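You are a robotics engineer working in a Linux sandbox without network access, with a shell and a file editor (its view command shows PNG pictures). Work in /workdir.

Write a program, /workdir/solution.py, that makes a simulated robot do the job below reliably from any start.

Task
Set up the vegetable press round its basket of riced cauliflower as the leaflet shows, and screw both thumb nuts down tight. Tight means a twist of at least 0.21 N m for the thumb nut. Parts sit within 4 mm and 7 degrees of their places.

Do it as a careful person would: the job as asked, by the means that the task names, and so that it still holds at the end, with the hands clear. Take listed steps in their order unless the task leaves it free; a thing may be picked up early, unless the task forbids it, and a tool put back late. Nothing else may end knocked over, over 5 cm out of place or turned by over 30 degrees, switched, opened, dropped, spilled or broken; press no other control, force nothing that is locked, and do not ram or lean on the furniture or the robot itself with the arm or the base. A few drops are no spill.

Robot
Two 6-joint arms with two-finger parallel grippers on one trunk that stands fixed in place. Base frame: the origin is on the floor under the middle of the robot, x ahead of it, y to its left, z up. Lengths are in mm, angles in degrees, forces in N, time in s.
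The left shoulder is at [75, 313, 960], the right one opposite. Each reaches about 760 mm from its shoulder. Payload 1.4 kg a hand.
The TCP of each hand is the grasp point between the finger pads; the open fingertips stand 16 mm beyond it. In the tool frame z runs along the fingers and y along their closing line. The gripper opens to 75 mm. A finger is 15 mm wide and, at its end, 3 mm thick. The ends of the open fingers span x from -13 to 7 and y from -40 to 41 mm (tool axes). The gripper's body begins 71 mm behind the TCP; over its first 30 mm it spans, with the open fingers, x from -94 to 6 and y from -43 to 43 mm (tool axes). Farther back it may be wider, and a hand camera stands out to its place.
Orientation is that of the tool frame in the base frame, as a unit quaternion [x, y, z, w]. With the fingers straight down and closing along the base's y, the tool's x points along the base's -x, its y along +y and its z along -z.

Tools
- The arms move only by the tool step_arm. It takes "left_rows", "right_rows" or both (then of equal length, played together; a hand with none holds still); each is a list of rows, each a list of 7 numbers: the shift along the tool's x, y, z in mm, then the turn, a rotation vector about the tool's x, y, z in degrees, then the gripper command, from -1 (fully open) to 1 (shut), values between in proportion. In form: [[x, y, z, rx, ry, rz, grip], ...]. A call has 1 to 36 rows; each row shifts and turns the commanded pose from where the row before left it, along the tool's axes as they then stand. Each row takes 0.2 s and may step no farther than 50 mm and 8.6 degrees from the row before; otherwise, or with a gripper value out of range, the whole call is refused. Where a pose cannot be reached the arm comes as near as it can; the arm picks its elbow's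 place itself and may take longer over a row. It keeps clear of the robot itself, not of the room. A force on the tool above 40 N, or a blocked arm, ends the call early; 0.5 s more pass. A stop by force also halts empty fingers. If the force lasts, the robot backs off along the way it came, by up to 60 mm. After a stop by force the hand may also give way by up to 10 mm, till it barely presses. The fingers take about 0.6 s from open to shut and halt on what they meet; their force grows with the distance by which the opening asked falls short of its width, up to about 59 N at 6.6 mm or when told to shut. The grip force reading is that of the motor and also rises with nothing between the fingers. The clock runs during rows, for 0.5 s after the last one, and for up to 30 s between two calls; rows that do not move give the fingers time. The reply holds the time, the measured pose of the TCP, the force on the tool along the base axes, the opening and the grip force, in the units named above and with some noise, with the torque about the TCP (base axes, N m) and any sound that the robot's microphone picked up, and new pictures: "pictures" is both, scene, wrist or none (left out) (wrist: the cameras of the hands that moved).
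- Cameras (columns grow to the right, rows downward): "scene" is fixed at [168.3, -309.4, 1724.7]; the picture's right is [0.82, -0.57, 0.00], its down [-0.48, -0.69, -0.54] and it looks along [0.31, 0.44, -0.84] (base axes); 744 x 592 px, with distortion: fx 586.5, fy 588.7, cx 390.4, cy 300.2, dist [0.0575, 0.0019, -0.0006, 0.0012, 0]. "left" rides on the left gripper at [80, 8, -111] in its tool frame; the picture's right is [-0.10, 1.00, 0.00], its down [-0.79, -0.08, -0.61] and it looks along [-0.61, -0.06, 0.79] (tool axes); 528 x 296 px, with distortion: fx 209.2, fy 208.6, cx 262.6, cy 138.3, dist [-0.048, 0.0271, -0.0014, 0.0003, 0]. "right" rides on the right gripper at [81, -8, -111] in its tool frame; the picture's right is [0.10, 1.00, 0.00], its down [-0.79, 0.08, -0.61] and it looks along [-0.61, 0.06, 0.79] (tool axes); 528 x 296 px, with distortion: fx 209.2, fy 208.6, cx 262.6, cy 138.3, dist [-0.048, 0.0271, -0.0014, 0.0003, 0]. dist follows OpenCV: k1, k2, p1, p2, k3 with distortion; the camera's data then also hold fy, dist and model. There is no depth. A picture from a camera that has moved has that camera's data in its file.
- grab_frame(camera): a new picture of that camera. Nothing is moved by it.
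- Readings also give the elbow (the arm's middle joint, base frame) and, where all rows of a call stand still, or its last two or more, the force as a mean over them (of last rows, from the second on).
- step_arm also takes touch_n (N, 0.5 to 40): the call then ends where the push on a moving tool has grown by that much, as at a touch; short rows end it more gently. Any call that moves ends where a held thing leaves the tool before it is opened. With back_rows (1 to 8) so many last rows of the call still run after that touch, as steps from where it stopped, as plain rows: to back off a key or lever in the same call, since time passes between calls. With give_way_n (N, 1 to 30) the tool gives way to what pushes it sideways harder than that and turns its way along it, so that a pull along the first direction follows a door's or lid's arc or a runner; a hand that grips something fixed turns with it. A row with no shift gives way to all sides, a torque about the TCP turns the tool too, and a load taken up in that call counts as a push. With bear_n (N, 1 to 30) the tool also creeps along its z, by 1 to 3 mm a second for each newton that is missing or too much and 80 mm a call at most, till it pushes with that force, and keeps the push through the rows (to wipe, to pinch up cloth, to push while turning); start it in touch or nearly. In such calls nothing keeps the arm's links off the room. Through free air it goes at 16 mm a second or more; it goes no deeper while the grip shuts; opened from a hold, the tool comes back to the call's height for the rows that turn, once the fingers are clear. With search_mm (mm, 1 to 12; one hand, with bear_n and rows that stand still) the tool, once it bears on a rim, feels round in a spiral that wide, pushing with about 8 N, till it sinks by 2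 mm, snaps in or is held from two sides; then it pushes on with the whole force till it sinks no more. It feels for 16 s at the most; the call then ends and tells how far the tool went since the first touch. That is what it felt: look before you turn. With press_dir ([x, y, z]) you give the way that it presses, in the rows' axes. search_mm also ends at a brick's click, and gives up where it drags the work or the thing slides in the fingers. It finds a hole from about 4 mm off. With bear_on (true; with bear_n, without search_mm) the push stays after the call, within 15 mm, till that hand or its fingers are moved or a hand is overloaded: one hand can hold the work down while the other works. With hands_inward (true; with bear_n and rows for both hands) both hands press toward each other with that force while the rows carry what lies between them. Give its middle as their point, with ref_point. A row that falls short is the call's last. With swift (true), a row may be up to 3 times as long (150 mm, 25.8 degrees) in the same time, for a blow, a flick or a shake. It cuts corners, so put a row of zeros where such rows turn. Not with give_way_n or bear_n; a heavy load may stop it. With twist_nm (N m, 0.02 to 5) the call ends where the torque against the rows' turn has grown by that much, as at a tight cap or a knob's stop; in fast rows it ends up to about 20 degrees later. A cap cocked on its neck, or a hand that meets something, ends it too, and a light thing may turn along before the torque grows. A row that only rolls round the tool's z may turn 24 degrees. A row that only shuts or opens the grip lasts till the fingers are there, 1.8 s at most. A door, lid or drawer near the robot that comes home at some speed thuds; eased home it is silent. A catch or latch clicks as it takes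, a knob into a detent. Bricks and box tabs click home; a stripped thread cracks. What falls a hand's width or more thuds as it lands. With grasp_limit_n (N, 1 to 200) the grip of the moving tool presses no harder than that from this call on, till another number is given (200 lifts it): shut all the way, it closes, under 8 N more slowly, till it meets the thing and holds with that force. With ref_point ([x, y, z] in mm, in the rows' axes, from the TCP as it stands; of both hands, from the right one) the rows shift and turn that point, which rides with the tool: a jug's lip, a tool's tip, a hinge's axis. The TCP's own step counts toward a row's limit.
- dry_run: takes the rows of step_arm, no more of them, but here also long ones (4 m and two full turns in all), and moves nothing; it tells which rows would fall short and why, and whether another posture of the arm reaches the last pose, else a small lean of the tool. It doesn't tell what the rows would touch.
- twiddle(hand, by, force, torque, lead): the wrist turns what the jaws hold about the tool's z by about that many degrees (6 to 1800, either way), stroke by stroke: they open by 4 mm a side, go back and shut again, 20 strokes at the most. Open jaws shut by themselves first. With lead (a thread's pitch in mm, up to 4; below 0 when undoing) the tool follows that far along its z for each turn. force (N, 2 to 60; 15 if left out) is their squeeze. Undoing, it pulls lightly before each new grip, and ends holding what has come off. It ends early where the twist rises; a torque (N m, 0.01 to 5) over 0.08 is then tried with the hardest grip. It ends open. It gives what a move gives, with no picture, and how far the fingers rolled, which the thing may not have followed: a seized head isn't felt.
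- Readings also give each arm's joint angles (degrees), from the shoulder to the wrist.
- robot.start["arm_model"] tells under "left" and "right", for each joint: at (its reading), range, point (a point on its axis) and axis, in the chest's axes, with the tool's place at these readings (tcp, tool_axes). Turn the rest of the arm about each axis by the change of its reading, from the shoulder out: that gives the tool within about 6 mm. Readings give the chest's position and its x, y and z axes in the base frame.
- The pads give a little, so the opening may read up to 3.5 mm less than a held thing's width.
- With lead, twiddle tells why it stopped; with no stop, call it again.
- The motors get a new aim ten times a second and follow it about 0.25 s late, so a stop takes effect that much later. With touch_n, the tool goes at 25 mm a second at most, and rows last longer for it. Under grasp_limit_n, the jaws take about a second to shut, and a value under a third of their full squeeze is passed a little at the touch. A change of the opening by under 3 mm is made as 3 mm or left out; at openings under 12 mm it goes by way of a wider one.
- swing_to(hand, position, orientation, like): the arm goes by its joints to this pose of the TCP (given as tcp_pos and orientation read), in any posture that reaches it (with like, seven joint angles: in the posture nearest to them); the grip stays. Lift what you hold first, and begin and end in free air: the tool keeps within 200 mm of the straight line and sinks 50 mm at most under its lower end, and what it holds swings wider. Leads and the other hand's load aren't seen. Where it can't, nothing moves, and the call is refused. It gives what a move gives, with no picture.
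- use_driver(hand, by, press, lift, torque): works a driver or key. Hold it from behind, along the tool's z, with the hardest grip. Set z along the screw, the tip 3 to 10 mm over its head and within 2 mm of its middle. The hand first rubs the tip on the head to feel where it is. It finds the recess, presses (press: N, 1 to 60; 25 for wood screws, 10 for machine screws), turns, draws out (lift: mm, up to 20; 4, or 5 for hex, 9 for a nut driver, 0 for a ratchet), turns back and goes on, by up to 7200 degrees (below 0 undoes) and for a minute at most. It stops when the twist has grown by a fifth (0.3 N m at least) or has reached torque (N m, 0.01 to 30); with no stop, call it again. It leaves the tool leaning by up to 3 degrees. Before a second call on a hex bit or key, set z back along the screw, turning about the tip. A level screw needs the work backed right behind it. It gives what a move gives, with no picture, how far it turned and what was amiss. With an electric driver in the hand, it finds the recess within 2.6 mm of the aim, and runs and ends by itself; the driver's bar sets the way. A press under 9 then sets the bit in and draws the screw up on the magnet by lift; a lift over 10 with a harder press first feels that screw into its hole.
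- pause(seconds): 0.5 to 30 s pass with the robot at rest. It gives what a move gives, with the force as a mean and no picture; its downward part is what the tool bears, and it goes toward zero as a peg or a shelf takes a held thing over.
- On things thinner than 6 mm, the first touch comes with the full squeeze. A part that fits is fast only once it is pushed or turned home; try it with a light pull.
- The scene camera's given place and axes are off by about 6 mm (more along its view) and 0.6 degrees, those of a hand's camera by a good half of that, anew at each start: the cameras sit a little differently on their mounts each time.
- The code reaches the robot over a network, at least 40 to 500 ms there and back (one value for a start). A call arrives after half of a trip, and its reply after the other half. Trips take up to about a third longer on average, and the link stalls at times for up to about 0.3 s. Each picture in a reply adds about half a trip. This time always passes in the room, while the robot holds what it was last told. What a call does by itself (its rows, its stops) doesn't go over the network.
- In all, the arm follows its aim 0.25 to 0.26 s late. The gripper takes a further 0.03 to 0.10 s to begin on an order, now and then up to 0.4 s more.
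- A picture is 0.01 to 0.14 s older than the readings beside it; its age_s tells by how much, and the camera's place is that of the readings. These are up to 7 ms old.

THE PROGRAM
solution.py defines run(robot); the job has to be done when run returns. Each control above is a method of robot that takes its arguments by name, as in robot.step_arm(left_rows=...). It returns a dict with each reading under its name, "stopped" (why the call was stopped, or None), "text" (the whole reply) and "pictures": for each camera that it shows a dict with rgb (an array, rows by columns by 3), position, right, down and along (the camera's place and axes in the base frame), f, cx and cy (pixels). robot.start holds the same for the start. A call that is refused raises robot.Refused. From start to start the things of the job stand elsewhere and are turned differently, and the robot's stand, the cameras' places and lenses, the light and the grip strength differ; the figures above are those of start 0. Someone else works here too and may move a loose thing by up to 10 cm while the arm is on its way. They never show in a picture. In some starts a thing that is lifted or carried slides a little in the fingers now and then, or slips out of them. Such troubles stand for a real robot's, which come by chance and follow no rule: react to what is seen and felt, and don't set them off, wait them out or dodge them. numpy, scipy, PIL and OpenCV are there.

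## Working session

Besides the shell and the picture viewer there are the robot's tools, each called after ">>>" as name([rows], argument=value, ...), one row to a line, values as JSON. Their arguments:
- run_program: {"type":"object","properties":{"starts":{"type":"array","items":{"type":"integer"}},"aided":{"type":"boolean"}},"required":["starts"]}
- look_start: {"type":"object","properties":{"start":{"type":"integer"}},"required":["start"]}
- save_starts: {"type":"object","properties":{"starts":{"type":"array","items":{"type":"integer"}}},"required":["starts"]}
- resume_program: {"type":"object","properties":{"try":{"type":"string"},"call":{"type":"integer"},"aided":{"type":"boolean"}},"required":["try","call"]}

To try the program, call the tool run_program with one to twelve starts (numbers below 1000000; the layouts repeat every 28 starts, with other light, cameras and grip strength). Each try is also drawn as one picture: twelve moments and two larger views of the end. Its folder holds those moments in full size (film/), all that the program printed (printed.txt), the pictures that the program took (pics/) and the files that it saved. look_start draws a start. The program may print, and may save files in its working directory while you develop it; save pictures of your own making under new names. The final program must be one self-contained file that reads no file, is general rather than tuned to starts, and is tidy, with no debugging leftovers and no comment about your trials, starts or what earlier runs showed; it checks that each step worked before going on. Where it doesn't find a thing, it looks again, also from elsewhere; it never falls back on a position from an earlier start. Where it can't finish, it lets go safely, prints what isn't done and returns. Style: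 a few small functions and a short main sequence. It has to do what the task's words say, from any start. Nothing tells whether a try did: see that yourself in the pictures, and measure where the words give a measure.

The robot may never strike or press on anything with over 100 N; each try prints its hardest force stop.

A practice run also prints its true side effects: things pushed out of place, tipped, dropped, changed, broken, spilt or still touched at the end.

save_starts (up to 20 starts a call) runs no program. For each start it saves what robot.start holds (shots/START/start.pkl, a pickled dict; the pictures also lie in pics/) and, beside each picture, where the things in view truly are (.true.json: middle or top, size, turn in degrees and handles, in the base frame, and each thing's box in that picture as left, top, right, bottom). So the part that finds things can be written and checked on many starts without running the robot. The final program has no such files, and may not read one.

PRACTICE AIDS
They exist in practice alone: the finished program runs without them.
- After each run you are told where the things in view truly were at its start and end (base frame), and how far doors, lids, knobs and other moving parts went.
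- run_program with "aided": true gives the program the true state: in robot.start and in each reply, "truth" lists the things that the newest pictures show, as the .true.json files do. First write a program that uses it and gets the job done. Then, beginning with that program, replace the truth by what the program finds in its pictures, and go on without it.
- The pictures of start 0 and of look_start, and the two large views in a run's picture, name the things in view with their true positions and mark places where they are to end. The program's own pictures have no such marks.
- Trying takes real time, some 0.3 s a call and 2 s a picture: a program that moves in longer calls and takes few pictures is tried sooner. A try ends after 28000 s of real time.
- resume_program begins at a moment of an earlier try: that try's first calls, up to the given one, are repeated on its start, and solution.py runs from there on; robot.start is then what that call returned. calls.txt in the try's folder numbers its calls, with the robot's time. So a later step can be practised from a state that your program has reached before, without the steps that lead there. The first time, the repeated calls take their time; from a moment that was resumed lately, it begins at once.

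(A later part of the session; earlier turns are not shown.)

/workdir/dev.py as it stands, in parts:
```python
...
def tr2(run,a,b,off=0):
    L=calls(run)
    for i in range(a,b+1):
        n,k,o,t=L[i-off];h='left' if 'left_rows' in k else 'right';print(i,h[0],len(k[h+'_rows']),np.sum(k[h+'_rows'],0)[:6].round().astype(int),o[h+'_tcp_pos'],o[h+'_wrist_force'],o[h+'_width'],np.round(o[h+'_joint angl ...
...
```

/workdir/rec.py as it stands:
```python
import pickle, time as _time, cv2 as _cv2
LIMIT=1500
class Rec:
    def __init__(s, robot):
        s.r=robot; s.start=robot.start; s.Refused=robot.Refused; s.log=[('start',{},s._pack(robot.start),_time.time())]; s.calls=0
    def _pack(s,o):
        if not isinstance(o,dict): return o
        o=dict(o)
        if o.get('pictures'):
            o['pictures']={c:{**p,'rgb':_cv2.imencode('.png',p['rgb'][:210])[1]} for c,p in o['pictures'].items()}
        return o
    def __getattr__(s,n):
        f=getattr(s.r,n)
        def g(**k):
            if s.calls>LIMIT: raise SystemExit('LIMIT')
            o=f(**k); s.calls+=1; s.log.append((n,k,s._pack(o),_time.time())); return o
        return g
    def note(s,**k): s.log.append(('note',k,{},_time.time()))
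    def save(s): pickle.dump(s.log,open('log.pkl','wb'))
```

View /workdir/v/a.png

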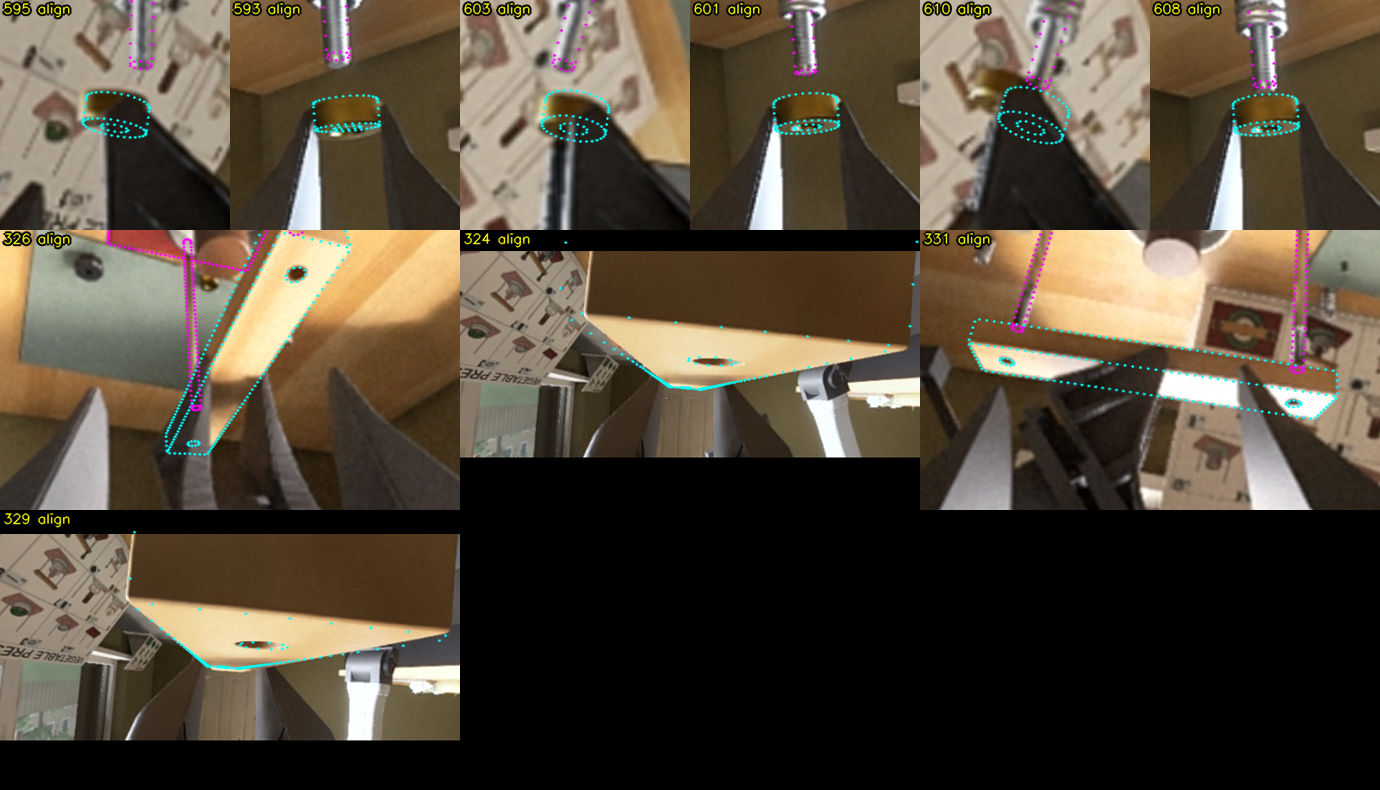

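```bash
cd /workdir && cat > t0.py <<'E'
from dev import *
tr2('035_start297',592,616);tr2('033_start241',566,575)
E
python3 t0.py | sed 's/  */ /g;s/\[ /[/g' | grep -v "\[0 0 0 0 0 0\]"
```

```text
592 l 11 [-132 253 -116 -1 2 -8] [586.2, 98.2, 993.2] [-2.4, 1.2, -2.1] 21.2 [18 46 0 43 54 76 -16] 
594 r 11 [-280 176 215 -35 -31 -44] [509.9, 22.2, 1059.5] [-4.0, -2.0, -1.8] 74.6 [30 30 0 62 37 69 -12] 
596 l 1 [4 0 -9 0 -8 0] [581.8, 101.1, 989.3] [4.4, -1.5, 2.2] 21.2 [17 35 0 65 36 74 -15] 
597 l 1 [3 2 -1 0 0 0] [579.4, 104.4, 984.8] [2.3, -0.1, -0.1] 21.2 [17 35 0 67 35 74 -16] 
598 l 1 [-1 -1 2 0 0 0] [579.4, 104.0, 984.8] [-1.3, 0.3, -1.1] 21.2 [17 35 0 67 35 74 -16] 
599 l 1 [-1 -3 0 1 0 0] [579.2, 104.0, 984.9] [-2.8, 0.4, -0.7] 21.2 [17 35 0 67 35 74 -16] 
600 l 1 [-3 2 -1 -1 0 0] [580.2, 101.9, 987.6] [-0.6, 0.7, -1.8] 21.2 [17 35 0 66 35 73 -16] 
602 r 3 [0 -14 -28 1 11 -17] [510.7, 0.0, 1078.6] [-3.2, -1.6, -2.3] 74.6 [31 39 0 37 62 74 -32] 
604 l 1 [2 0 11 0 8 1] [587.5, 98.6, 992.1] [-5.8, 2.9, -2.4] 21.2 [18 44 0 47 51 77 -17] 
605 l 1 [8 -6 8 1 1 -1] [585.4, 95.6, 981.5] [-0.2, 1.0, -0.2] 21.2 [19 45 0 47 51 77 -17] 
606 l 1 [-12 4 -13 -1 -2 0] [586.9, 97.1, 982.2] [1.1, 0.0, 0.2] 21.2 [18 45 0 47 51 76 -17] 
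607 l 1 [-1 3 -6 -1 0 0] [586.0, 98.4, 984.6] [0.4, -0.5, -0.6] 21.2 [18 45 0 47 51 76 -17] 
609 r 1 [-8 27 -1 0 -4 0] [491.8, 17.1, 1073.3] [3.7, 2.7, 3.0] 74.6 [34 31 0 54 51 74 -30] 
611 r 10 [309 -103 -185 27 32 61] [249.0, -295.0, 1050.9] [1.1, 0.5, 1.2] 74.6 [2 -22 0 105 79 91 1] 
612 l 1 [5 -2 13 1 0 0] [588.4, 95.2, 983.8] [0.6, -0.8, 0.8] 21.2 [18 45 0 48 50 76 -16] 
613 l 1 [8 -3 4 0 2 0] [585.9, 95.3, 981.3] [-3.4, 0.7, 0.1] 21.2 [18 45 0 48 50 76 -16] 
614 l 3 [-6 3 -4 -1 -2 0] [588.1, 95.2, 981.1] [1.6, -0.7, 1.5] 21.2 [18 45 0 48 49 76 -16] 
615 l 2 [24 -1 12 1 5 -1] [587.9, 96.2, 980.1] [-0.7, 0.8, 2.8] 21.2 [18 45 0 48 49 76 -16] 
616 l 1 [-17 3 -11 -1 -3 1] [587.5, 96.9, 981.0] [-3.0, 1.4, -2.0] 21.2 [18 44 0 48 50 76 -16] 
566 l 12 [-158 226 -127 -6 0 -12] [584.6, 97.8, 993.2] [-6.4, 1.0, -3.0] 21.1 [18 45 0 44 53 76 -16] 
568 r 10 [-278 197 146 -34 -20 -41] [468.9, 19.5, 1093.9] [-2.0, -2.2, -2.0] 75.0 [33 34 0 42 62 71 -10] 
570 l 2 [5 1 -7 0 -13 -1] [588.4, 101.1, 990.9] [3.6, -1.1, 1.4] 21.1 [16 31 0 75 23 71 -13] 
571 l 1 [10 -3 -1 0 2 0] [582.1, 101.9, 982.9] [1.7, 0.0, 0.1] 21.1 [16 31 0 76 24 71 -13] 
574 r 10 [290 -170 -161 34 22 41] [257.2, -300.0, 1052.4] [0.8, 0.6, 0.4] 75.0 [0 -21 0 104 78 89 -2] 
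575 l 1 [-1 2 2 0 -2 0] [581.4, 102.4, 977.7] [1.9, 0.0, 0.2] 21.1 [16 30 0 79 21 71 -13] 
```

```bash
cd /workdir && wc -l src/*.py main.txt && cat mk.sh && cat main.txt && cat src/f_work.py
```

```text
  148 src/a_shapes.py
  260 src/b_arm.py
  384 src/c_sight.py
  120 src/c_spot.py
  214 src/d_bench.py
  108 src/e_plan.py
  314 src/f_work.py
   23 main.txt
 1571 total
#!/bin/bash
( echo 'import os; os.environ["OMP_NUM_THREADS"]=os.environ["OPENBLAS_NUM_THREADS"]="1"'; cat src/*.py main.txt rec.py xdev.py "$@" ) > solution.py


# ---------------------------------------------------------------- the job

def withdraw(bench):
    """Leaves both hands empty and clear of everything."""
    for finish in (free_hand, Bench.park) if bench.base else ():
        for arm in bench.arms:
            with suppress(Failed):
                finish(bench, arm)


def run(robot):
    bench = Bench(robot)
    try:
        bench.survey()
        for name in STEPS:
            fit_parts(bench, name)
        tighten_nuts(bench)
    except Failed as trouble:
        missing = [name for name in STEPS if sum(part.name == name for part in bench.fitted) <= (name in PAIRED)]
        print(f'Stopped: {trouble}. Not done:', *(f'fitting a {name},' for name in missing), 'tightening the thumb nuts.')
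    withdraw(bench)


# ---------------------------------------------------------------- handling the parts

HELD_SPREAD = np.array([4, 4, 4, 4, 6, 3])
# The ways in which a part can turn and slide between the pads, and how unlikely each one is.
TURNS, SHIFTS = np.r_[-90:-30:10, -30:31:3, 40:91:10][:, None], np.r_[-32:-8:2, -8:8, 8:33:2]
SLIDES = combos(SHIFTS, 0, SHIFTS)
SLIPS = PAD @ frame(*SLIDES, pitch=TURNS) @ inv(PAD)
SLIP_DOUBTS = .045 * np.log1p((norm(SLIDES, axis=0) / 2.5) ** 2 + (TURNS / 6) ** 2)
PUSH = 3.5  # N with which a part is eased into its place


def take(bench, arm, part, hold, views):
    """Grips the part in that hold, after a last look from the hand itself, and lifts it."""
    width = GRIPS[part.name].width
    tool = access(bench, arm, part, part.pose, 30, hold[None])[0][0]
    grasp = inv(part.pose) @ tool
    bench.park(arm.other)
    arm.set_opening(width + PLAY)
    bench.move(arm, tool @ BACK_OFF)
    view = arm.look()
    refine(views + [view], part, bench.things, LOOSE_SPREAD / 2, (2, 1, 1))
    if len(view.edges(part, bench.things)) > 40 and matcher([view], part, bench.things)(part.pose, 1) < .13:
        raise Failed(f'the {part.name} is no longer where it was')
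    tool, arm.engaged = part.pose @ grasp, True
    above = tool @ frame(4 * tool[2, 0], 0, 4 * tool[2, 2])
    part.failed_holds.append(hold)
    arm.settle(above @ frame(z=-18), 2)
    arm.follow([above], pace=4)
    arm.settle(tool)
    if norm(step_between(arm.pose, tool)[:3]) > 5:
        raise Failed(f'the fingers do not get round the {part.name}')
    arm.set_opening(0)
    if not .85 * width - 1.5 < arm.width < width + 5:
        raise Failed(f'the fingers have not got hold of the {part.name}')
    arm.load, arm.origin, arm.hold = part, tool @ hold, frame(*step_between(arm.pose, tool)[:3].clip(-5, 5) * [1, 0, 1]) @ hold
    arm.follow([frame(z=30) @ tool], pace=10)
    part.failed_holds.clear()


def let_go(arm):
    """Opens the fingers a little and draws them back."""
    width, arm.load = max(arm.width, GRIPS[arm.load.name].width if arm.load else 0), None
    if not arm.opening:
        arm.set_opening(min(width + PLAY, OPEN))
    arm.follow([arm.pose @ BACK_OFF], pace=10)
    arm.engaged = False


def lower(arm, tool, step):
    """Lowers the load step by step towards that pose of the tool, easing it on where it sticks; returns the way that is left."""
    left, push = (arm.pose - tool)[2, 3], 0
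    while left > 1:
        arm.follow([frame(z=left - 2 if push else max(left - step, -1.5)) @ tool], pace=2, push=push)
        before, left = left, min(left, (arm.pose - tool)[2, 3])
        stuck = left > before - 1
        if stuck and push:
            break
        push = PUSH * stuck
    if arm.push:
        arm.follow([frame(z=left - 1) @ tool], push=0)
    return left


def put_down(bench, arm, goal):
    """Sets the load down on the table or on a board, about as the goal tells."""
    points = carry(goal, arm.load.skin())
    tool = frame(z=(ground(points, bench.slabs) - points[:, 2]).max()) @ goal @ inv(arm.hold)
    bench.move(arm, frame(z=30) @ tool)
    arm.settle(frame(z=8) @ tool)
    lower(arm, tool, 4)
    let_go(arm)


def weigh_slips(views, arm, hold, things):
    """How well the views bear out each of the slips of a load from that hold; the last view is the arm's own."""
    tool, scores = views[-1].camera @ inv(arm.mount), np.zeros(SLIPS.shape[:2])
    for poses, score in zip(tool @ SLIPS @ hold, scores):
        part = Thing(arm.load.name, poses[len(poses) // 2])
        for view in views:
            if len(edges := view.edges(part, things)):
                pixels = view.project(carry(inv(view.camera) @ part.pose, edges[:, :3]))
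                weights = 1 / np.exp(-(cdist(pixels, pixels) / 2) ** 2).sum(1)
                score += view.support(inv(view.camera) @ poses, edges, 1, part.name == 'spring') @ weights / (8 + weights.sum())
    return scores


def align(bench, arm, goal):
    """Brings the load to the goal over the press, by both hands' views of the load and the press."""
    part, planned, views, scores = arm.load, arm.hold, [], None
    bench.move(arm, frame(z=10) @ goal @ inv(planned))
    for attempt in range(4):
        own = arm.look()
        earlier, views = views[:-1] + [own, own], [own]
        with suppress(Failed):
            views.insert(0, bench.watch(arm.other, part.pose[:3, 3], part.viewing_distance + 20, earlier))
        for view in views:
            anchor(view, [bench.base], bench.things)
        latest = weigh_slips(views, arm, planned, bench.things) - SLIP_DOUBTS
        scores = (scores + latest) / 2 if attempt else latest
        slip = SLIPS.reshape(-1, 4, 4)[scores.argmax()]
        if lean(slip) > 25:
            if attempt:
                raise Failed(f'the {part.name} has turned in the fingers')
            continue
        part.pose = own.camera @ inv(arm.mount) @ slip @ planned
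        refine(views, part, bench.things, HELD_SPREAD * min(part.size / 70, 1), (3, 2, 1))
        change, arm.hold = step_between(arm.pose @ arm.hold, part.pose), inv(arm.pose) @ part.pose
        if attempt and norm(change * [1, 1, 1, .5, .5, 0]) < 2.5:
            break
        arm.settle(goal @ inv(arm.hold), 2)
    bench.park(arm.other)


def feel_in(arm, tool, depth, reach):
    """Tries the likeliest spots round that pose of the tool, one by one, until the load sinks in by the depth; returns the pose that did it."""
    shifts = np.stack(combos(*2 * [np.arange(-4, 4.1, .25) * reach]), 1)
    odds, drift = np.exp(-norm(shifts, axis=1) / reach), np.zeros(2)
    for _ in range(25):
        shift = shifts[(np.exp(-(cdist(shifts, shifts) / reach) ** 2) @ odds).argmax()]
        above = frame(*(shift - drift)) @ tool
        arm.settle(frame(z=3) @ above, 1)
        left = lower(arm, frame(z=-depth - 2) @ above, 5)
        reached = (arm.pose - tool)[:2, 3]
        if left < 2:
            return frame(*reached) @ tool
        for rise in (4, 7):
            arm.follow([frame(z=rise) @ above], push=0)
            if (arm.pose - tool)[2, 3] > -1:
                break
        else:
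            return frame(*reached) @ tool  # the load is caught
        odds *= 1 - .85 * np.exp(-(norm(shifts - reached, axis=1) / reach) ** 4)
        drift += (reached - shift) / 2
    raise Failed(f'the {arm.load.name} does not go in')


def set_in(bench, arm, seat):
    """Lowers the load into its seat as far as the hand can follow it, and lets go."""
    part = arm.load
    tool = access(bench, arm, part, seat.at(seat.safe), seat.rise, arm.hold[None])[0][0]
    mouth = frame(z=seat.mouth - seat.safe) @ tool @ arm.hold
    align(bench, arm, frame(z=8) @ mouth)
    depth = seat.mouth - seat.bottom
    tool = feel_in(arm, mouth @ inv(arm.hold), min(7, .65 * depth), 1.5)
    way = frame(z=-np.linspace(0, depth, 16)) @ tool
    free = (arm.gaps(np.array([way, way @ BACK_OFF]), bench.obstacles(arm), arm.width + PLAY) > [6, 6, 0]).all((0, 2))
    with suppress(Failed):
        lower(arm, frame(z=-max(depth * (free.cumprod().sum() - 1) / 15, seat.mouth - seat.safe)) @ tool, 7)
    let_go(arm)


def sits_at(bench, part, place):
    """Looks whether the part sits at about that place in the press, and notes where it is seen."""
    part.pose, sway = place, 1 + (part.name in PAIRED)  # the cross bar's ends go up and down until the nuts hold them
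    views = bench.circle_round(part.middle, part.viewing_distance + 20, [bench.base])
    match = refine(views, part, bench.things, LOOSE_SPREAD * [.5, .5, 1, .7, .7, .3], (4, 3, 2, 1))
    return match > .2 and norm((part.pose - place)[:3, 3] / [1, 1, sway]) < 5 and lean(part.pose) < 6


def free_hand(bench, arm):
    """Puts down what the hand still holds, or draws the fingers back from what they were about to take."""
    if arm.load:
        arm.follow([frame(z=15) @ arm.pose], pace=5)
        choices = [access(bench, arm, arm.load, pose, 30, arm.hold[None]) for pose in (arm.origin, *rests(bench, arm.load, 10))]
        put_down(bench, arm, min(choices, key=lambda choice: choice[1])[0][0] @ arm.hold)
    elif arm.engaged:
        let_go(arm)


def move_on(bench, part, seat):
    """Takes a loose part to its seat or, where no one hold will do for that, to a better place to take it from."""
    views = bench.locate(part)
    leg = seat.leg(part)
    if leg.risk > RELAY + .5:
        leg = seat.leg(part, 14)
    if leg.risk == np.inf:
        raise Failed(f'neither hand can take the {part.name} to its place')
    take(bench, leg.arm, part, leg.hold, views)
    if leg.goal is None:
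        bench.disturbed = True
        set_in(bench, leg.arm, seat)
        bench.disturbed = False
    else:
        put_down(bench, leg.arm, leg.goal)


def fit_part(bench, part, seat):
    """Tells whether the part is seen in its seat, and moves it on if it isn't. After a mishap at the press, the part before it is checked first."""
    place = seat.at(seat.bottom)
    if norm((part.pose - place)[:2, 3]) < 25 and any(sits_at(bench, part, place) for _ in range(2)):
        part.pose = place
        return True
    if bench.disturbed and bench.fitted:
        bench.disturbed = False
        bench.loose.append(bench.fitted.pop())
        install(bench, bench.loose[-1])
    move_on(bench, part, seat)
    return False


def persist(bench, step, part, target, tries):
    """Repeats a step, each time with empty hands, until it tells that it is done or keeps failing in the same way."""
    troubles = []
    for _ in range(tries):
        try:
            for arm in bench.arms:
                free_hand(bench, arm)
            if step(bench, part, target):
                return
        except Failed as trouble:
            troubles.append(str(trouble))
            if troubles.count(str(trouble)) > 5:
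                raise
            print(f'Trying again: {trouble}.')
    raise Failed(f'the {part.name} does not get into its place')


def install(bench, part):
    persist(bench, fit_part, part, part.seat, 12)
    bench.loose.remove(part)
    bench.fitted.append(part)


def fit_parts(bench, name):
    """Does one step of the leaflet; of a pair, each part goes to the rod that suits it better."""
    parts, seats = [part for part in bench.loose if part.name == name], seats_for(bench, name)
    if len(seats) > 1:
        seats = min(seats, seats[::-1], key=lambda order: sum(min(seat.leg(part).risk, 2 * RELAY) for part, seat in zip(parts, order)))
    for part, seat in zip(parts, seats):
        part.seat = seat
        install(bench, part)


# ---------------------------------------------------------------- the thumb nuts

PITCH, THREAD = 1.25, 8.3  # the rods' pitch, and how far a nut runs down until it is tight
TIGHT = .34  # N m beyond the usual twist of the running nut, which holds the joints' friction


def swing(bench, arm, nut):
    """The longest run of poses, 5 degrees apart, in which the hand can turn the nut clockwise."""
    some_holds, drawbacks = holds(nut.name)
    tools = frame(*nut.pose[:3, 3], yaw=np.arange(0, -720, -5)) @ inv(some_holds)[:, None]
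    gaps = arm.gaps(np.array([tools, frame(z=-THREAD) @ tools, tools @ BACK_OFF]), bench.besides(nut), GRIPS[nut.name].width + PLAY)
    free = (gaps[:2] > [30, 15, 3]).all((0, -1)) & (gaps[2] > 3).all(-1)
    runs = free.cumsum(1) - np.maximum.accumulate(free.cumsum(1) * ~free, 1)
    best, last = np.unravel_index((runs - 30 * drawbacks[:, None]).argmax(), runs.shape)
    return tools[best, last + 1 - runs[best, last]:last + 1]


def stroke(arm, way, step, twists):
    """Grips the nut and turns it along the way, noting the twist after each step; returns the poses passed and whether it is tight."""
    width = GRIPS['thumb nut'].width
    arm.settle(way[0], 1.5)
    arm.set_opening(0)
    if abs(arm.width - width) > 5:
        raise Failed('the fingers have not got hold of the thumb nut')
    for end in range(1 + step, len(way) + 1, step):
        arm.follow(way[end - step:end][::-3][::-1], push=0)
        twists.append(arm.reading('wrist_torque')[2])
        if tight := twists[-1] > np.median(twists) + TIGHT:
            break
    arm.set_opening(width + PLAY)
    return way[:end], tight


def screw(bench, nut, travel, gently):
    """Turns the nut down, stroke by stroke, by that travel or until it is tight; tells whether it is."""
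    arm, way = max(((arm, swing(bench, arm, nut)) for arm in bench.arms), key=lambda choice: len(choice[1]))
    if len(way) < 6:
        raise Failed('neither hand has room to turn the thumb nut')
    passed, tight, poses_left, twists = way[:len(way) // 2], False, int(travel / PITCH * 72), [.15] * 5
    bench.park(arm.other)
    arm.set_opening(GRIPS[nut.name].width + PLAY)
    bench.move(arm, passed[-1] @ BACK_OFF)
    arm.engaged = True
    while poses_left > 4 and not tight:
        arm.follow(passed[::3][::-1])
        passed, tight = stroke(arm, way[:poses_left], 1 if gently else len(way[1:poses_left]), twists)
        down, poses_left = frame(z=(1 - len(passed)) * PITCH / 72), poses_left + 1 - len(passed)
        way, passed, nut.pose = down @ way, down @ passed, down @ nut.pose
    let_go(arm)
    return tight


def run_down(bench, nut, place):
    """Turns the nut down to just above its last place; tells whether it is seen to have come down."""
    screw(bench, nut, (nut.pose - place)[2, 3] - 2, gently=False)
    return height_over(bench, nut, place) < 4.5


def tighten(bench, nut, place):
    """Screws the nut on until it is tight; tells whether it is, and is seen in its last place."""
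    tight = screw(bench, nut, (nut.pose - place)[2, 3] + 2.5, gently=True)
    return height_over(bench, nut, place) < 2 and tight


def height_over(bench, nut, place):
    """Looks how far the nut has still to go down its rod to that place."""
    expected = nut.pose
    seen = sits_at(bench, nut, expected) or sits_at(bench, nut, frame(z=THREAD - 1) @ place)
    height = np.clip(((nut.pose if seen else expected) - place)[2, 3], 0, THREAD)
    nut.pose = frame(z=height) @ place
    return height


def tighten_nuts(bench):
    """Runs both nuts down to their collars, so that the bar stays level, and then screws each one tight."""
    places = {part: frame(z=-THREAD) @ part.pose for part in bench.fitted if part.name == 'thumb nut'}
    for step in (run_down, tighten):
        for nut, place in places.items():
            persist(bench, step, nut, place, 4)
```

```bash
cd /workdir && cat src/a_shapes.py src/b_arm.py
```

```text
"""Sets up the vegetable press as its leaflet shows and screws both thumb nuts down tight.

Lengths are in mm, angles in degrees; a pose is a 4 x 4 matrix in the base frame.
"""
from collections import namedtuple
from contextlib import suppress
from functools import cache, cached_property

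import cv2
import numpy as np
from numpy.linalg import inv, norm
from scipy.ndimage import distance_transform_edt
from scipy.spatial.distance import cdist
from scipy.spatial.transform import Rotation

RNG = np.random.default_rng(0)


class Failed(Exception):
    """A step did not work."""


# ---------------------------------------------------------------- poses

def frame(x=0, y=0, z=0, roll=0, pitch=0, yaw=0):
    """The pose with this place and these turns; arrays give an array of poses."""
    x, y, z, *turns = np.broadcast_arrays(x, y, z, roll, pitch, yaw)
    (a, b, c), (d, e, f) = np.cos(np.radians(turns)), np.sin(np.radians(turns))
    cells = [c * b, c * e * d - f * a, c * e * a + f * d, x,
             f * b, f * e * d + c * a, f * e * a - c * d, y,
             -e, b * d, b * a, z, 0 * a, 0 * a, 0 * a, 0 * a + 1]
    return np.stack(cells, -1).reshape(x.shape + (4, 4))


def rigid(rotation, place):
    pose = np.zeros(np.shape(place)[:-1] + (4, 4))
    pose[..., :3, :3], pose[..., :3, 3], pose[..., 3, 3] = rotation, place, 1
    return pose


def carry(pose, points):
    """Points given in the pose's frame, in the frame around it."""
    return points @ np.swapaxes(pose[..., :3, :3], -1, -2) + pose[..., None, :3, 3]


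def step_between(a, b):
    """Shift and rotation vector that lead from pose a to pose b, in a's axes."""
    change = inv(a) @ b
    return np.concatenate([change[..., :3, 3], Rotation.from_matrix(change[..., :3, :3]).as_rotvec(True)], -1)


def stepped(pose, step):
    return pose @ rigid(Rotation.from_rotvec(step[..., 3:], True).as_matrix(), step[..., :3])


def line(a, b, shift, turn):
    """Poses from a to b, no more than that shift and turn apart."""
    step = step_between(a, b)
    count = int(max(norm(step[:3]) / shift, norm(step[3:]) / turn)) + 1
    return stepped(a, np.linspace(0, 1, count + 1)[:, None] * step)


def combos(*ranges):
    return [grid.ravel() for grid in np.meshgrid(*ranges, indexing='ij')]


def heading(vector):
    return np.degrees(np.arctan2(vector[..., 1], vector[..., 0]))


def lean(pose):
    return np.degrees(np.arccos(np.clip(pose[..., 2, 2], -1, 1)))


# ---------------------------------------------------------------- things

TABLE, ROD_TOP, ROD_X = 740, 235, 95
ROUNDING = 1.4  # the rounded top edges of the base and the boards show this much below their tops
Tube = namedtuple('Tube', 'radius low high bore x rings', defaults=(0, 0, 2))
Box = namedtuple('Box', 'half_x half_y low high')
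SHAPES = {
    'base': [Box(123.3, 78.9, 5.3, 28.9), Tube(73.3, 28.9, 34.6, 71.2)] + [Tube(3.8, 35, ROD_TOP - 1, 0, x) for x in (ROD_X, -ROD_X)],
    'drip pan': [Tube(68, 0, 24, 64.5), Tube(64.5, 0, 4)],
    'drain grid': [Tube(50.2, 0, 24, 46), Tube(62.5, 3.3, 7)],
    'basket': [Tube(45, 0, 74, 42), Tube(42, 0, 49)],
    'press plate': [Tube(39.7, 3, 10.5), Tube(10.8, 10.5, 34)],
    'pusher block': [Tube(21, 0, 60)],
    'cross bar': [Box(116, 18, 0, 18)] + [Tube(4.8, 0, 18, 0, x) for x in (ROD_X, -ROD_X)],
    'spring': [Tube(8.5, 0, 36, 5.7, rings=4)],
    'collar': [Tube(11, 0, 9, 4.7)],
    'thumb nut': [Tube(8, 0, 9.5, 4), Tube(15.5, 9.5, 21, 4)],
    'board': [Box(157.2, 134.9, 1.6, 6.6)],
    'leaflet': [Box(.5, 210, 0, 309)],
    'stand': [Box(174, 415, 800, 882), Box(105, 350, 882, 960)],
    'unseen parts': [Box(500, 900, 0, 85)],
    'wall': [Box(900, 100, 0, 2000)],
}


class Thing:
    """A known shape whose pose has its origin in the middle of its foot."""

    def __init__(self, name, pose):
        self.name, self.pose, self.shape = name, pose, SHAPES[name]
        self.height, self.radius = max(solid.high for solid in self.shape), max(solid[0] for solid in self.shape)
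        self.size = norm([self.radius, self.height / 2, getattr(self.shape[0], 'half_y', 0)])
        self.viewing_distance, self.failed_holds, self.seat = 170 + self.radius ** 2 / 120, [], None

    @property
    def middle(self):
        return self.pose[:3, 3] + self.pose[:3, 2] * self.height / 2

    @property
    def centred(self):
        return rigid(self.pose[:3, :3], self.middle)

    def distance(self, points):
        x, y, z = np.moveaxis((points - self.pose[:3, 3]) @ self.pose[:3, :3], -1, 0)
        least = np.inf
        for solid in self.shape:
            if isinstance(solid, Box):
                aside = corner(abs(x) - solid.half_x, abs(y) - solid.half_y)
            else:
                out = np.hypot(x - solid.x, y)
                aside = np.maximum(out - solid.radius, solid.bore - out) if solid.bore else out - solid.radius
            least = np.minimum(least, corner(aside, np.maximum(solid.low - z, z - solid.high)))
        return least

    def skin(self):
        """Points on the top and the bottom of each solid, in the thing's own frame."""
        points = []
        for solid in self.shape:
            if isinstance(solid, Box):
                x, y = combos(np.linspace(-solid.half_x, solid.half_x, 20), [-solid.half_y, 0, solid.half_y])
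            else:
                out, around = combos(np.arange(solid.radius, solid.bore, -22), np.linspace(0, 2 * np.pi, 4 + int(solid.radius / 3), False))
                x, y = solid.x + out * np.cos(around), out * np.sin(around)
            points += [np.c_[x, y, 0 * x + z] for z in (solid.low, solid.high)]
        return np.vstack(points)

    def nudged(self, values):
        """The pose after a shift and a turn about the thing's middle, in its own axes."""
        return stepped(self.centred, values) @ frame(z=-self.height / 2)


def corner(a, b):
    """Signed distance to a corner from the signed distances to its two faces."""
    return np.hypot(np.maximum(a, 0), np.maximum(b, 0)) + np.minimum(np.maximum(a, b), 0)


# ---------------------------------------------------------------- the arms

UPPER, FORE, BEND, WRIST, HAND, ASIDE = 264, 252.3, 13.75, 73.8, 166.2, 43.9
LIMITS = np.array([[-148, 173], [-88, 118], [32, 165], [-88, 88], [2, 178], [-118, 118]])
LINK_WEIGHTS = [(11.8, 0, 132), (8.8, 0, 126), (7.8, 0, 50), (7.8, -35, -95)]  # N, at this x and z
SOFTNESS, SLACK = np.array([0, .06, .02, .5, .9, 0]), np.array([.11, .3, .04, .04, .1, 0])  # per N m; either way
FRICTION = np.array([.18, .2, .2, .27, .3, .35])  # how far each joint trails its command when it bears no weight
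STIFFNESS = np.array([1.4, 1.4, 1.4, .22, .2, .2])  # N m for each degree that a joint is kept from its command
OPEN = 75
# Sections of a finger in tool axes: z, thickness, x of its back edge. Its front edge is straight.
BLADE = np.array([[15.8, 2.4, -4.7], [8, 3.9, -12.2], [0, 5.3, -18.7], [-10, 7, -25], [-20, 11, -31.5],
                  [-30, 15.2, -38], [-40, 19.4, -46], [-56, 24, -93]])
FRONT = 6.6
PAD = frame(1, 0, 12)
# Balls (x, y, z, radius) that cover the upper arm, the forearm, the wrist and the hand.
LINK_BALLS = [
    [[0, 0, z, 55] for z in (130, 200, 264)],
    [[0, 0, z, 50] for z in (70, 130, 190, 252)],
    [[0, 0, 74, 45], [-40, 0, 74, 42], [-72, 0, 74, 42]],
    [[x, y, -84, 22] for x in (-80, -56, -32, -8) for y in (-30, 0, 30)] + [[-44, 0, z, 38] for z in (-115, -145)]
    + [[x, 0, -120, 13] for x in (0, 15, 30, 45, 60, 72)] + [[91, y, -124, 23] for y in (-6, 6)],
]


def links(side, joints):
    """Poses of the upper arm, the forearm, the wrist and the tool."""
    swing, shoulder, elbow, bend, tip, roll = np.moveaxis(joints, -1, 0)
    upper = frame(60, side * 300, 960, yaw=-side * swing) @ frame(20, pitch=shoulder)
    fore = upper @ frame(z=UPPER, pitch=elbow - BEND)
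    wrist = fore @ frame(z=FORE, pitch=bend + BEND)
    hand = wrist @ frame(z=WRIST, roll=side * (90 - tip)) @ frame(yaw=-side * roll)
    return upper, fore, wrist, hand @ frame(ASIDE, 0, HAND)


def solve_joints(side, tool):
    """Joint angles for a tool pose."""
    wrist = (tool @ [-ASIDE, 0, -HAND, 1])[..., :3] - [60, side * 300, 960]
    axes = frame(yaw=-heading(wrist)) @ tool
    pitch = np.arctan2(axes[..., 0, 2], axes[..., 2, 2]) % (2 * np.pi)
    out = np.hypot(wrist[..., 0], wrist[..., 1]) - 20 - WRIST * np.sin(pitch)
    up = wrist[..., 2] - WRIST * np.cos(pitch)
    elbow = np.arccos(np.clip((out ** 2 + up ** 2 - UPPER ** 2 - FORE ** 2) / (2 * UPPER * FORE), -1, 1))
    shoulder = np.arctan2(out, up) - np.arctan2(FORE * np.sin(elbow), UPPER + FORE * np.cos(elbow))
    angles = [-side * np.radians(heading(wrist)), shoulder, elbow, pitch - shoulder - elbow,
              side * np.arcsin(np.clip(axes[..., 1, 2], -1, 1)), -side * np.arctan2(axes[..., 1, 0], axes[..., 1, 1])]
    return np.degrees(np.stack(angles, -1)) + [0, 0, BEND, -BEND, 90, 0]


def finger_balls(width):
    balls = []
    for z, thickness, back in BLADE:
        radius = thickness / 2
        for x in np.linspace(FRONT - radius, back + radius, int((FRONT - back) / (4 + radius)) + 1):
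            balls += [[x, side * (width / 2 + radius), min(z, BLADE[0, 0] - radius), radius * 1.15] for side in (1, -1)]
    return np.array(balls)


def camera_pose(picture):
    return rigid(Rotation.from_matrix(np.c_[picture['right'], picture['down'], picture['along']]).as_matrix(), picture['position'])


def torques(side, joints, weights):
    """The torque that weights on the links put on each joint."""
    frames = links(side, joints[..., None, :] + np.eye(7, 6))
    energy = sum(weight * (pose @ [x, 0, z, 1])[..., 2] for pose, (weight, x, z) in zip(frames[-len(weights):], weights))
    return np.degrees(energy[..., 6:] - energy[..., :6]) / 1000


def sag(side, joints, push):
    """How far each joint stands beyond its reading while the tool pushes down with that force."""
    torque = torques(side, joints, LINK_WEIGHTS) - torques(side, joints, [(push, 0, 12)])
    return torque * SOFTNESS + np.tanh(torque * 20) * SLACK


def stretch(joints):
    """How far the arm is stretched straight ahead, up to about 1: the elbow's reading may be further off there."""
    return (np.cos(np.radians(joints[..., 0])) * (151 - joints[..., 2]) - 88).clip(0) / 28


class Arm:
    """One arm: where its tool truly is, where it can go, and how it gets there."""

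    def __init__(self, robot, name):
        self.robot, self.name, self.side = robot, name, 1 if name == 'left' else -1
        self.reply, self.opening, self.root = robot.start, OPEN, frame(60, self.side * 300, 960)
        self.read_mount = inv(self.read_pose) @ camera_pose(robot.start['pictures'][name])
        self.errors = np.zeros(19)  # of the joints' zeros, the root's pose, the camera's mount and the stretched elbow
        self.lag, self.aim, self.push, self.balance = np.zeros(6), self.motors, 0, np.ones(4, np.float32)
        self.other, self.engaged = None, False  # engaged: the fingers are round a part
        self.load = self.hold = self.origin = None  # what it carries, that part's pose in the tool's frame, and where it lay

    def reading(self, key):
        return np.array(self.reply[f'{self.name}_{key}'])

    @property
    def read_pose(self):
        return rigid(Rotation.from_quat(self.reading('orientation')).as_matrix(), self.reading('tcp_pos'))

    @property
    def width(self):
        return float(self.reading('width'))

    @property
    def touching(self):
        force = self.reading('wrist_force')
        return force[2] > 4.5 or norm(force) > 10

    @property
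    def motors(self):
        return solve_joints(self.side, self.read_pose)

    @property
    def joints(self):
        return self.motors + sag(self.side, self.motors, self.push) + self.lag

    @property
    def pose(self):
        return self.tool_pose(self.joints)

    @property
    def mount(self):
        return stepped(self.read_mount, self.errors[..., 12:18])

    @property
    def root_error(self):
        return stepped(self.root, self.errors[..., 6:12]) @ inv(self.root)

    def joint_errors(self, joints):
        return self.errors[..., :6] + (self.errors[..., 18] * stretch(joints))[..., None] * [0, 0, 1, 0, 0, 0]

    def tool_pose(self, joints):
        return self.root_error @ links(self.side, joints + self.joint_errors(joints))[-1]

    def read_joints(self, poses):
        joints = solve_joints(self.side, inv(self.root_error) @ poses)
        return joints - self.joint_errors(joints - self.joint_errors(joints))

    def spare(self, poses):
        """Degrees left to the nearest joint limit; below 0 the pose is out of reach."""
        joints = self.read_joints(poses)
        return np.minimum(joints - LIMITS[:, 0], LIMITS[:, 1] - joints).min(-1)

    def balls(self, poses, width):
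        """Middles and radii of the balls that cover the arm at these tool poses."""
        frames = links(self.side, solve_joints(self.side, poses))[:3] + (poses, poses)
        groups = [np.array(group) for group in LINK_BALLS] + [finger_balls(width)]
        middles = [carry(pose, group[:, :3]) for pose, group in zip(frames, groups)]
        return np.concatenate(middles, -2), np.vstack(groups)[:, 3]

    def distance(self, points):
        middles, radii = self.balls(self.pose, self.width)
        return (cdist(points.reshape(-1, 3), middles) - radii).min(1).reshape(points.shape[:-1]) - 15

    def gaps(self, poses, obstacles, width, load=None):
        """At each pose, the room left to the joints, round the arm, and round the fingers with the points of their load."""
        gaps = np.repeat(6 * self.spare(poses)[..., None], 3, -1)
        within = gaps[..., 0] > -30
        if within.any():
            middles, radii = self.balls(poses[within], width)
            if load is not None:
                middles = np.concatenate([middles, carry(poses[within], load)], 1)
                radii = np.r_[radii, np.zeros(len(load))]
            room = np.min([middles[..., 2] - TABLE] + [obstacle.distance(middles) for obstacle in obstacles], 0) - radii
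            gaps[within, 1:] = np.minimum.reduceat(room, [0, sum(map(len, LINK_BALLS))], 1)
        return gaps

    def route(self, goal, obstacles, count=3000):
        """Poses to pass through on a free way to the goal; what is held stays about as upright as it is."""
        ends, load = np.array([self.pose, goal]), carry(self.hold, self.load.skin()) if self.load else None
        end_gaps = self.gaps(ends, obstacles, self.width, load).clip([[-99], [-4]])

        def advance(a, b):
            """A free pose on the line from a to b, and whether it is b."""
            poses = line(a, b, 10, 3)
            wanted = np.minimum(end_gaps - 2 + cdist(poses[:, :3, 3], ends[:, :3, 3])[..., None] * room / 100, room).min(1)
            free = (self.gaps(poses, obstacles, self.width, load) >= wanted).all(1)
            return poses[-1 if free.all() else int(.7 * free.argmin())], free.all()

        def grow(tree, target):
            way = tree[norm(step_between(np.array([way[-1] for way in tree]), target) * [1, 1, 1, 3, 3, 3], axis=1).argmin()]
            stop, arrived = advance(way[-1], target)
            if arrived or not np.allclose(stop, way[-1]):
                tree.append(way + [stop])
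            return stop, arrived

        # Two trees of ways grow from both ends, towards ever wider detours and with ever less room, until they meet.
        trees, tilt = [[[end]] for end in ends], 4 if self.load and self.load.size > 40 else 25
        for attempt in range(count):
            scale, room, side = min(attempt / 500, 1) ** .3, 16 - 8 * attempt / count, attempt % 2
            detour = stepped(ends[0], RNG.random() * step_between(*ends)) if attempt % 3 == 0 else trees[side][RNG.integers(len(trees[side]))][-1]
            nudge = frame(*scale * RNG.normal([-30, 0, 100, 0, 0, 0], [110, 110, 110, tilt, tilt, 35]) * RNG.choice([1, 1, .3]))
            stop, _ = grow(trees[side], rigid((nudge @ detour)[:3, :3], (nudge + detour)[:3, 3]))
            if stop is trees[side][-1][-1] and grow(trees[1 - side], stop)[1]:
                way, stops = trees[0][-1] + trees[1][-1][-2::-1], []
                while len(way) > 1:
                    way = way[next((k for k in range(len(way) - 1, 1, -1) if advance(way[0], way[k])[1]), 1):]
                    stops.append(way[0])
                return stops
        raise Failed(f'no free way for the {self.name} arm')

    def play(self, steps, **options):
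        """Runs rows of shifts and turns at the present opening; returns why they stopped early, if they did."""
        rows = [[*map(float, step), 1 - 2 * float(self.opening) / OPEN] for step in steps]
        for first in range(0, len(rows), 36):
            before = self.joints[0]
            try:
                self.reply = self.robot.step_arm(**{f'{self.name}_rows': rows[first:first + 36]}, **options)
            except self.robot.Refused as refusal:
                raise Failed(f'the robot refuses a move: {refusal}') from refusal
            self.lag[0] = np.clip(self.lag[0] + before - self.joints[0], -SLACK[0], SLACK[0])
            if self.reply['stopped']:
                return self.reply['stopped']

    def check_load(self):
        if part := self.load:
            part.pose = self.pose @ self.hold
            if self.width < GRIPS[part.name].width / 3:
                self.load = None
                raise Failed(f'the {part.name} has slipped out of the fingers')

    def follow(self, stops, pace=40, push=None):
        """Moves in straight lines through the stops, in free air or else pushing down with the given force."""
        poses, self.push = [self.pose], push or 0
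        for stop in stops:
            poses += list(line(poses[-1], stop, pace, 7.6)[1:])
        joints, lead, aims = self.read_joints(np.array(poses)), 0, [links(self.side, self.aim)[-1]]
        commands = joints - sag(self.side, joints, self.push) - self.lag + torques(self.side, joints, [(self.push, 0, 12)]) / STIFFNESS
        frictions = FRICTION + .08 * abs(torques(self.side, joints, LINK_WEIGHTS)) / STIFFNESS
        for change, command, friction in zip(np.diff(joints, axis=0), commands[1:], frictions[1:]):
            lead = np.clip(lead + 3 * change, -friction, friction)
            aims += list(line(aims[-1], links(self.side, command + lead)[-1], 49, 8.5)[1:])
        stopped = self.play(step_between(np.array(aims[:-1]), np.array(aims[1:])))
        self.aim = self.motors if stopped else command + lead
        if push is None and not self.touching:
            self.aim = self.aim.clip(self.motors - friction, self.motors + friction)
        self.check_load()
        if stopped:
            raise Failed(f'the {self.name} arm has met something')

    def settle(self, goal, within=1.2):
        """Repeats a move until the tool is that near to the goal; if it meets something, it eases off."""
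        for _ in range(8):
            miss = step_between(self.pose, goal)
            if norm(miss[:3]) < within and norm(miss[3:]) < within:
                break
            self.follow([goal])
            if self.touching:
                self.follow([frame(z=2) @ self.pose], push=0)
                break

    def set_opening(self, opening):
        if opening != self.opening:
            self.opening = opening
            self.play(np.zeros((1, 6)))

    def look(self):
        self.play(np.zeros((1, 6)), pictures='wrist')
        return View(self, self.reply['pictures'][self.name])
```

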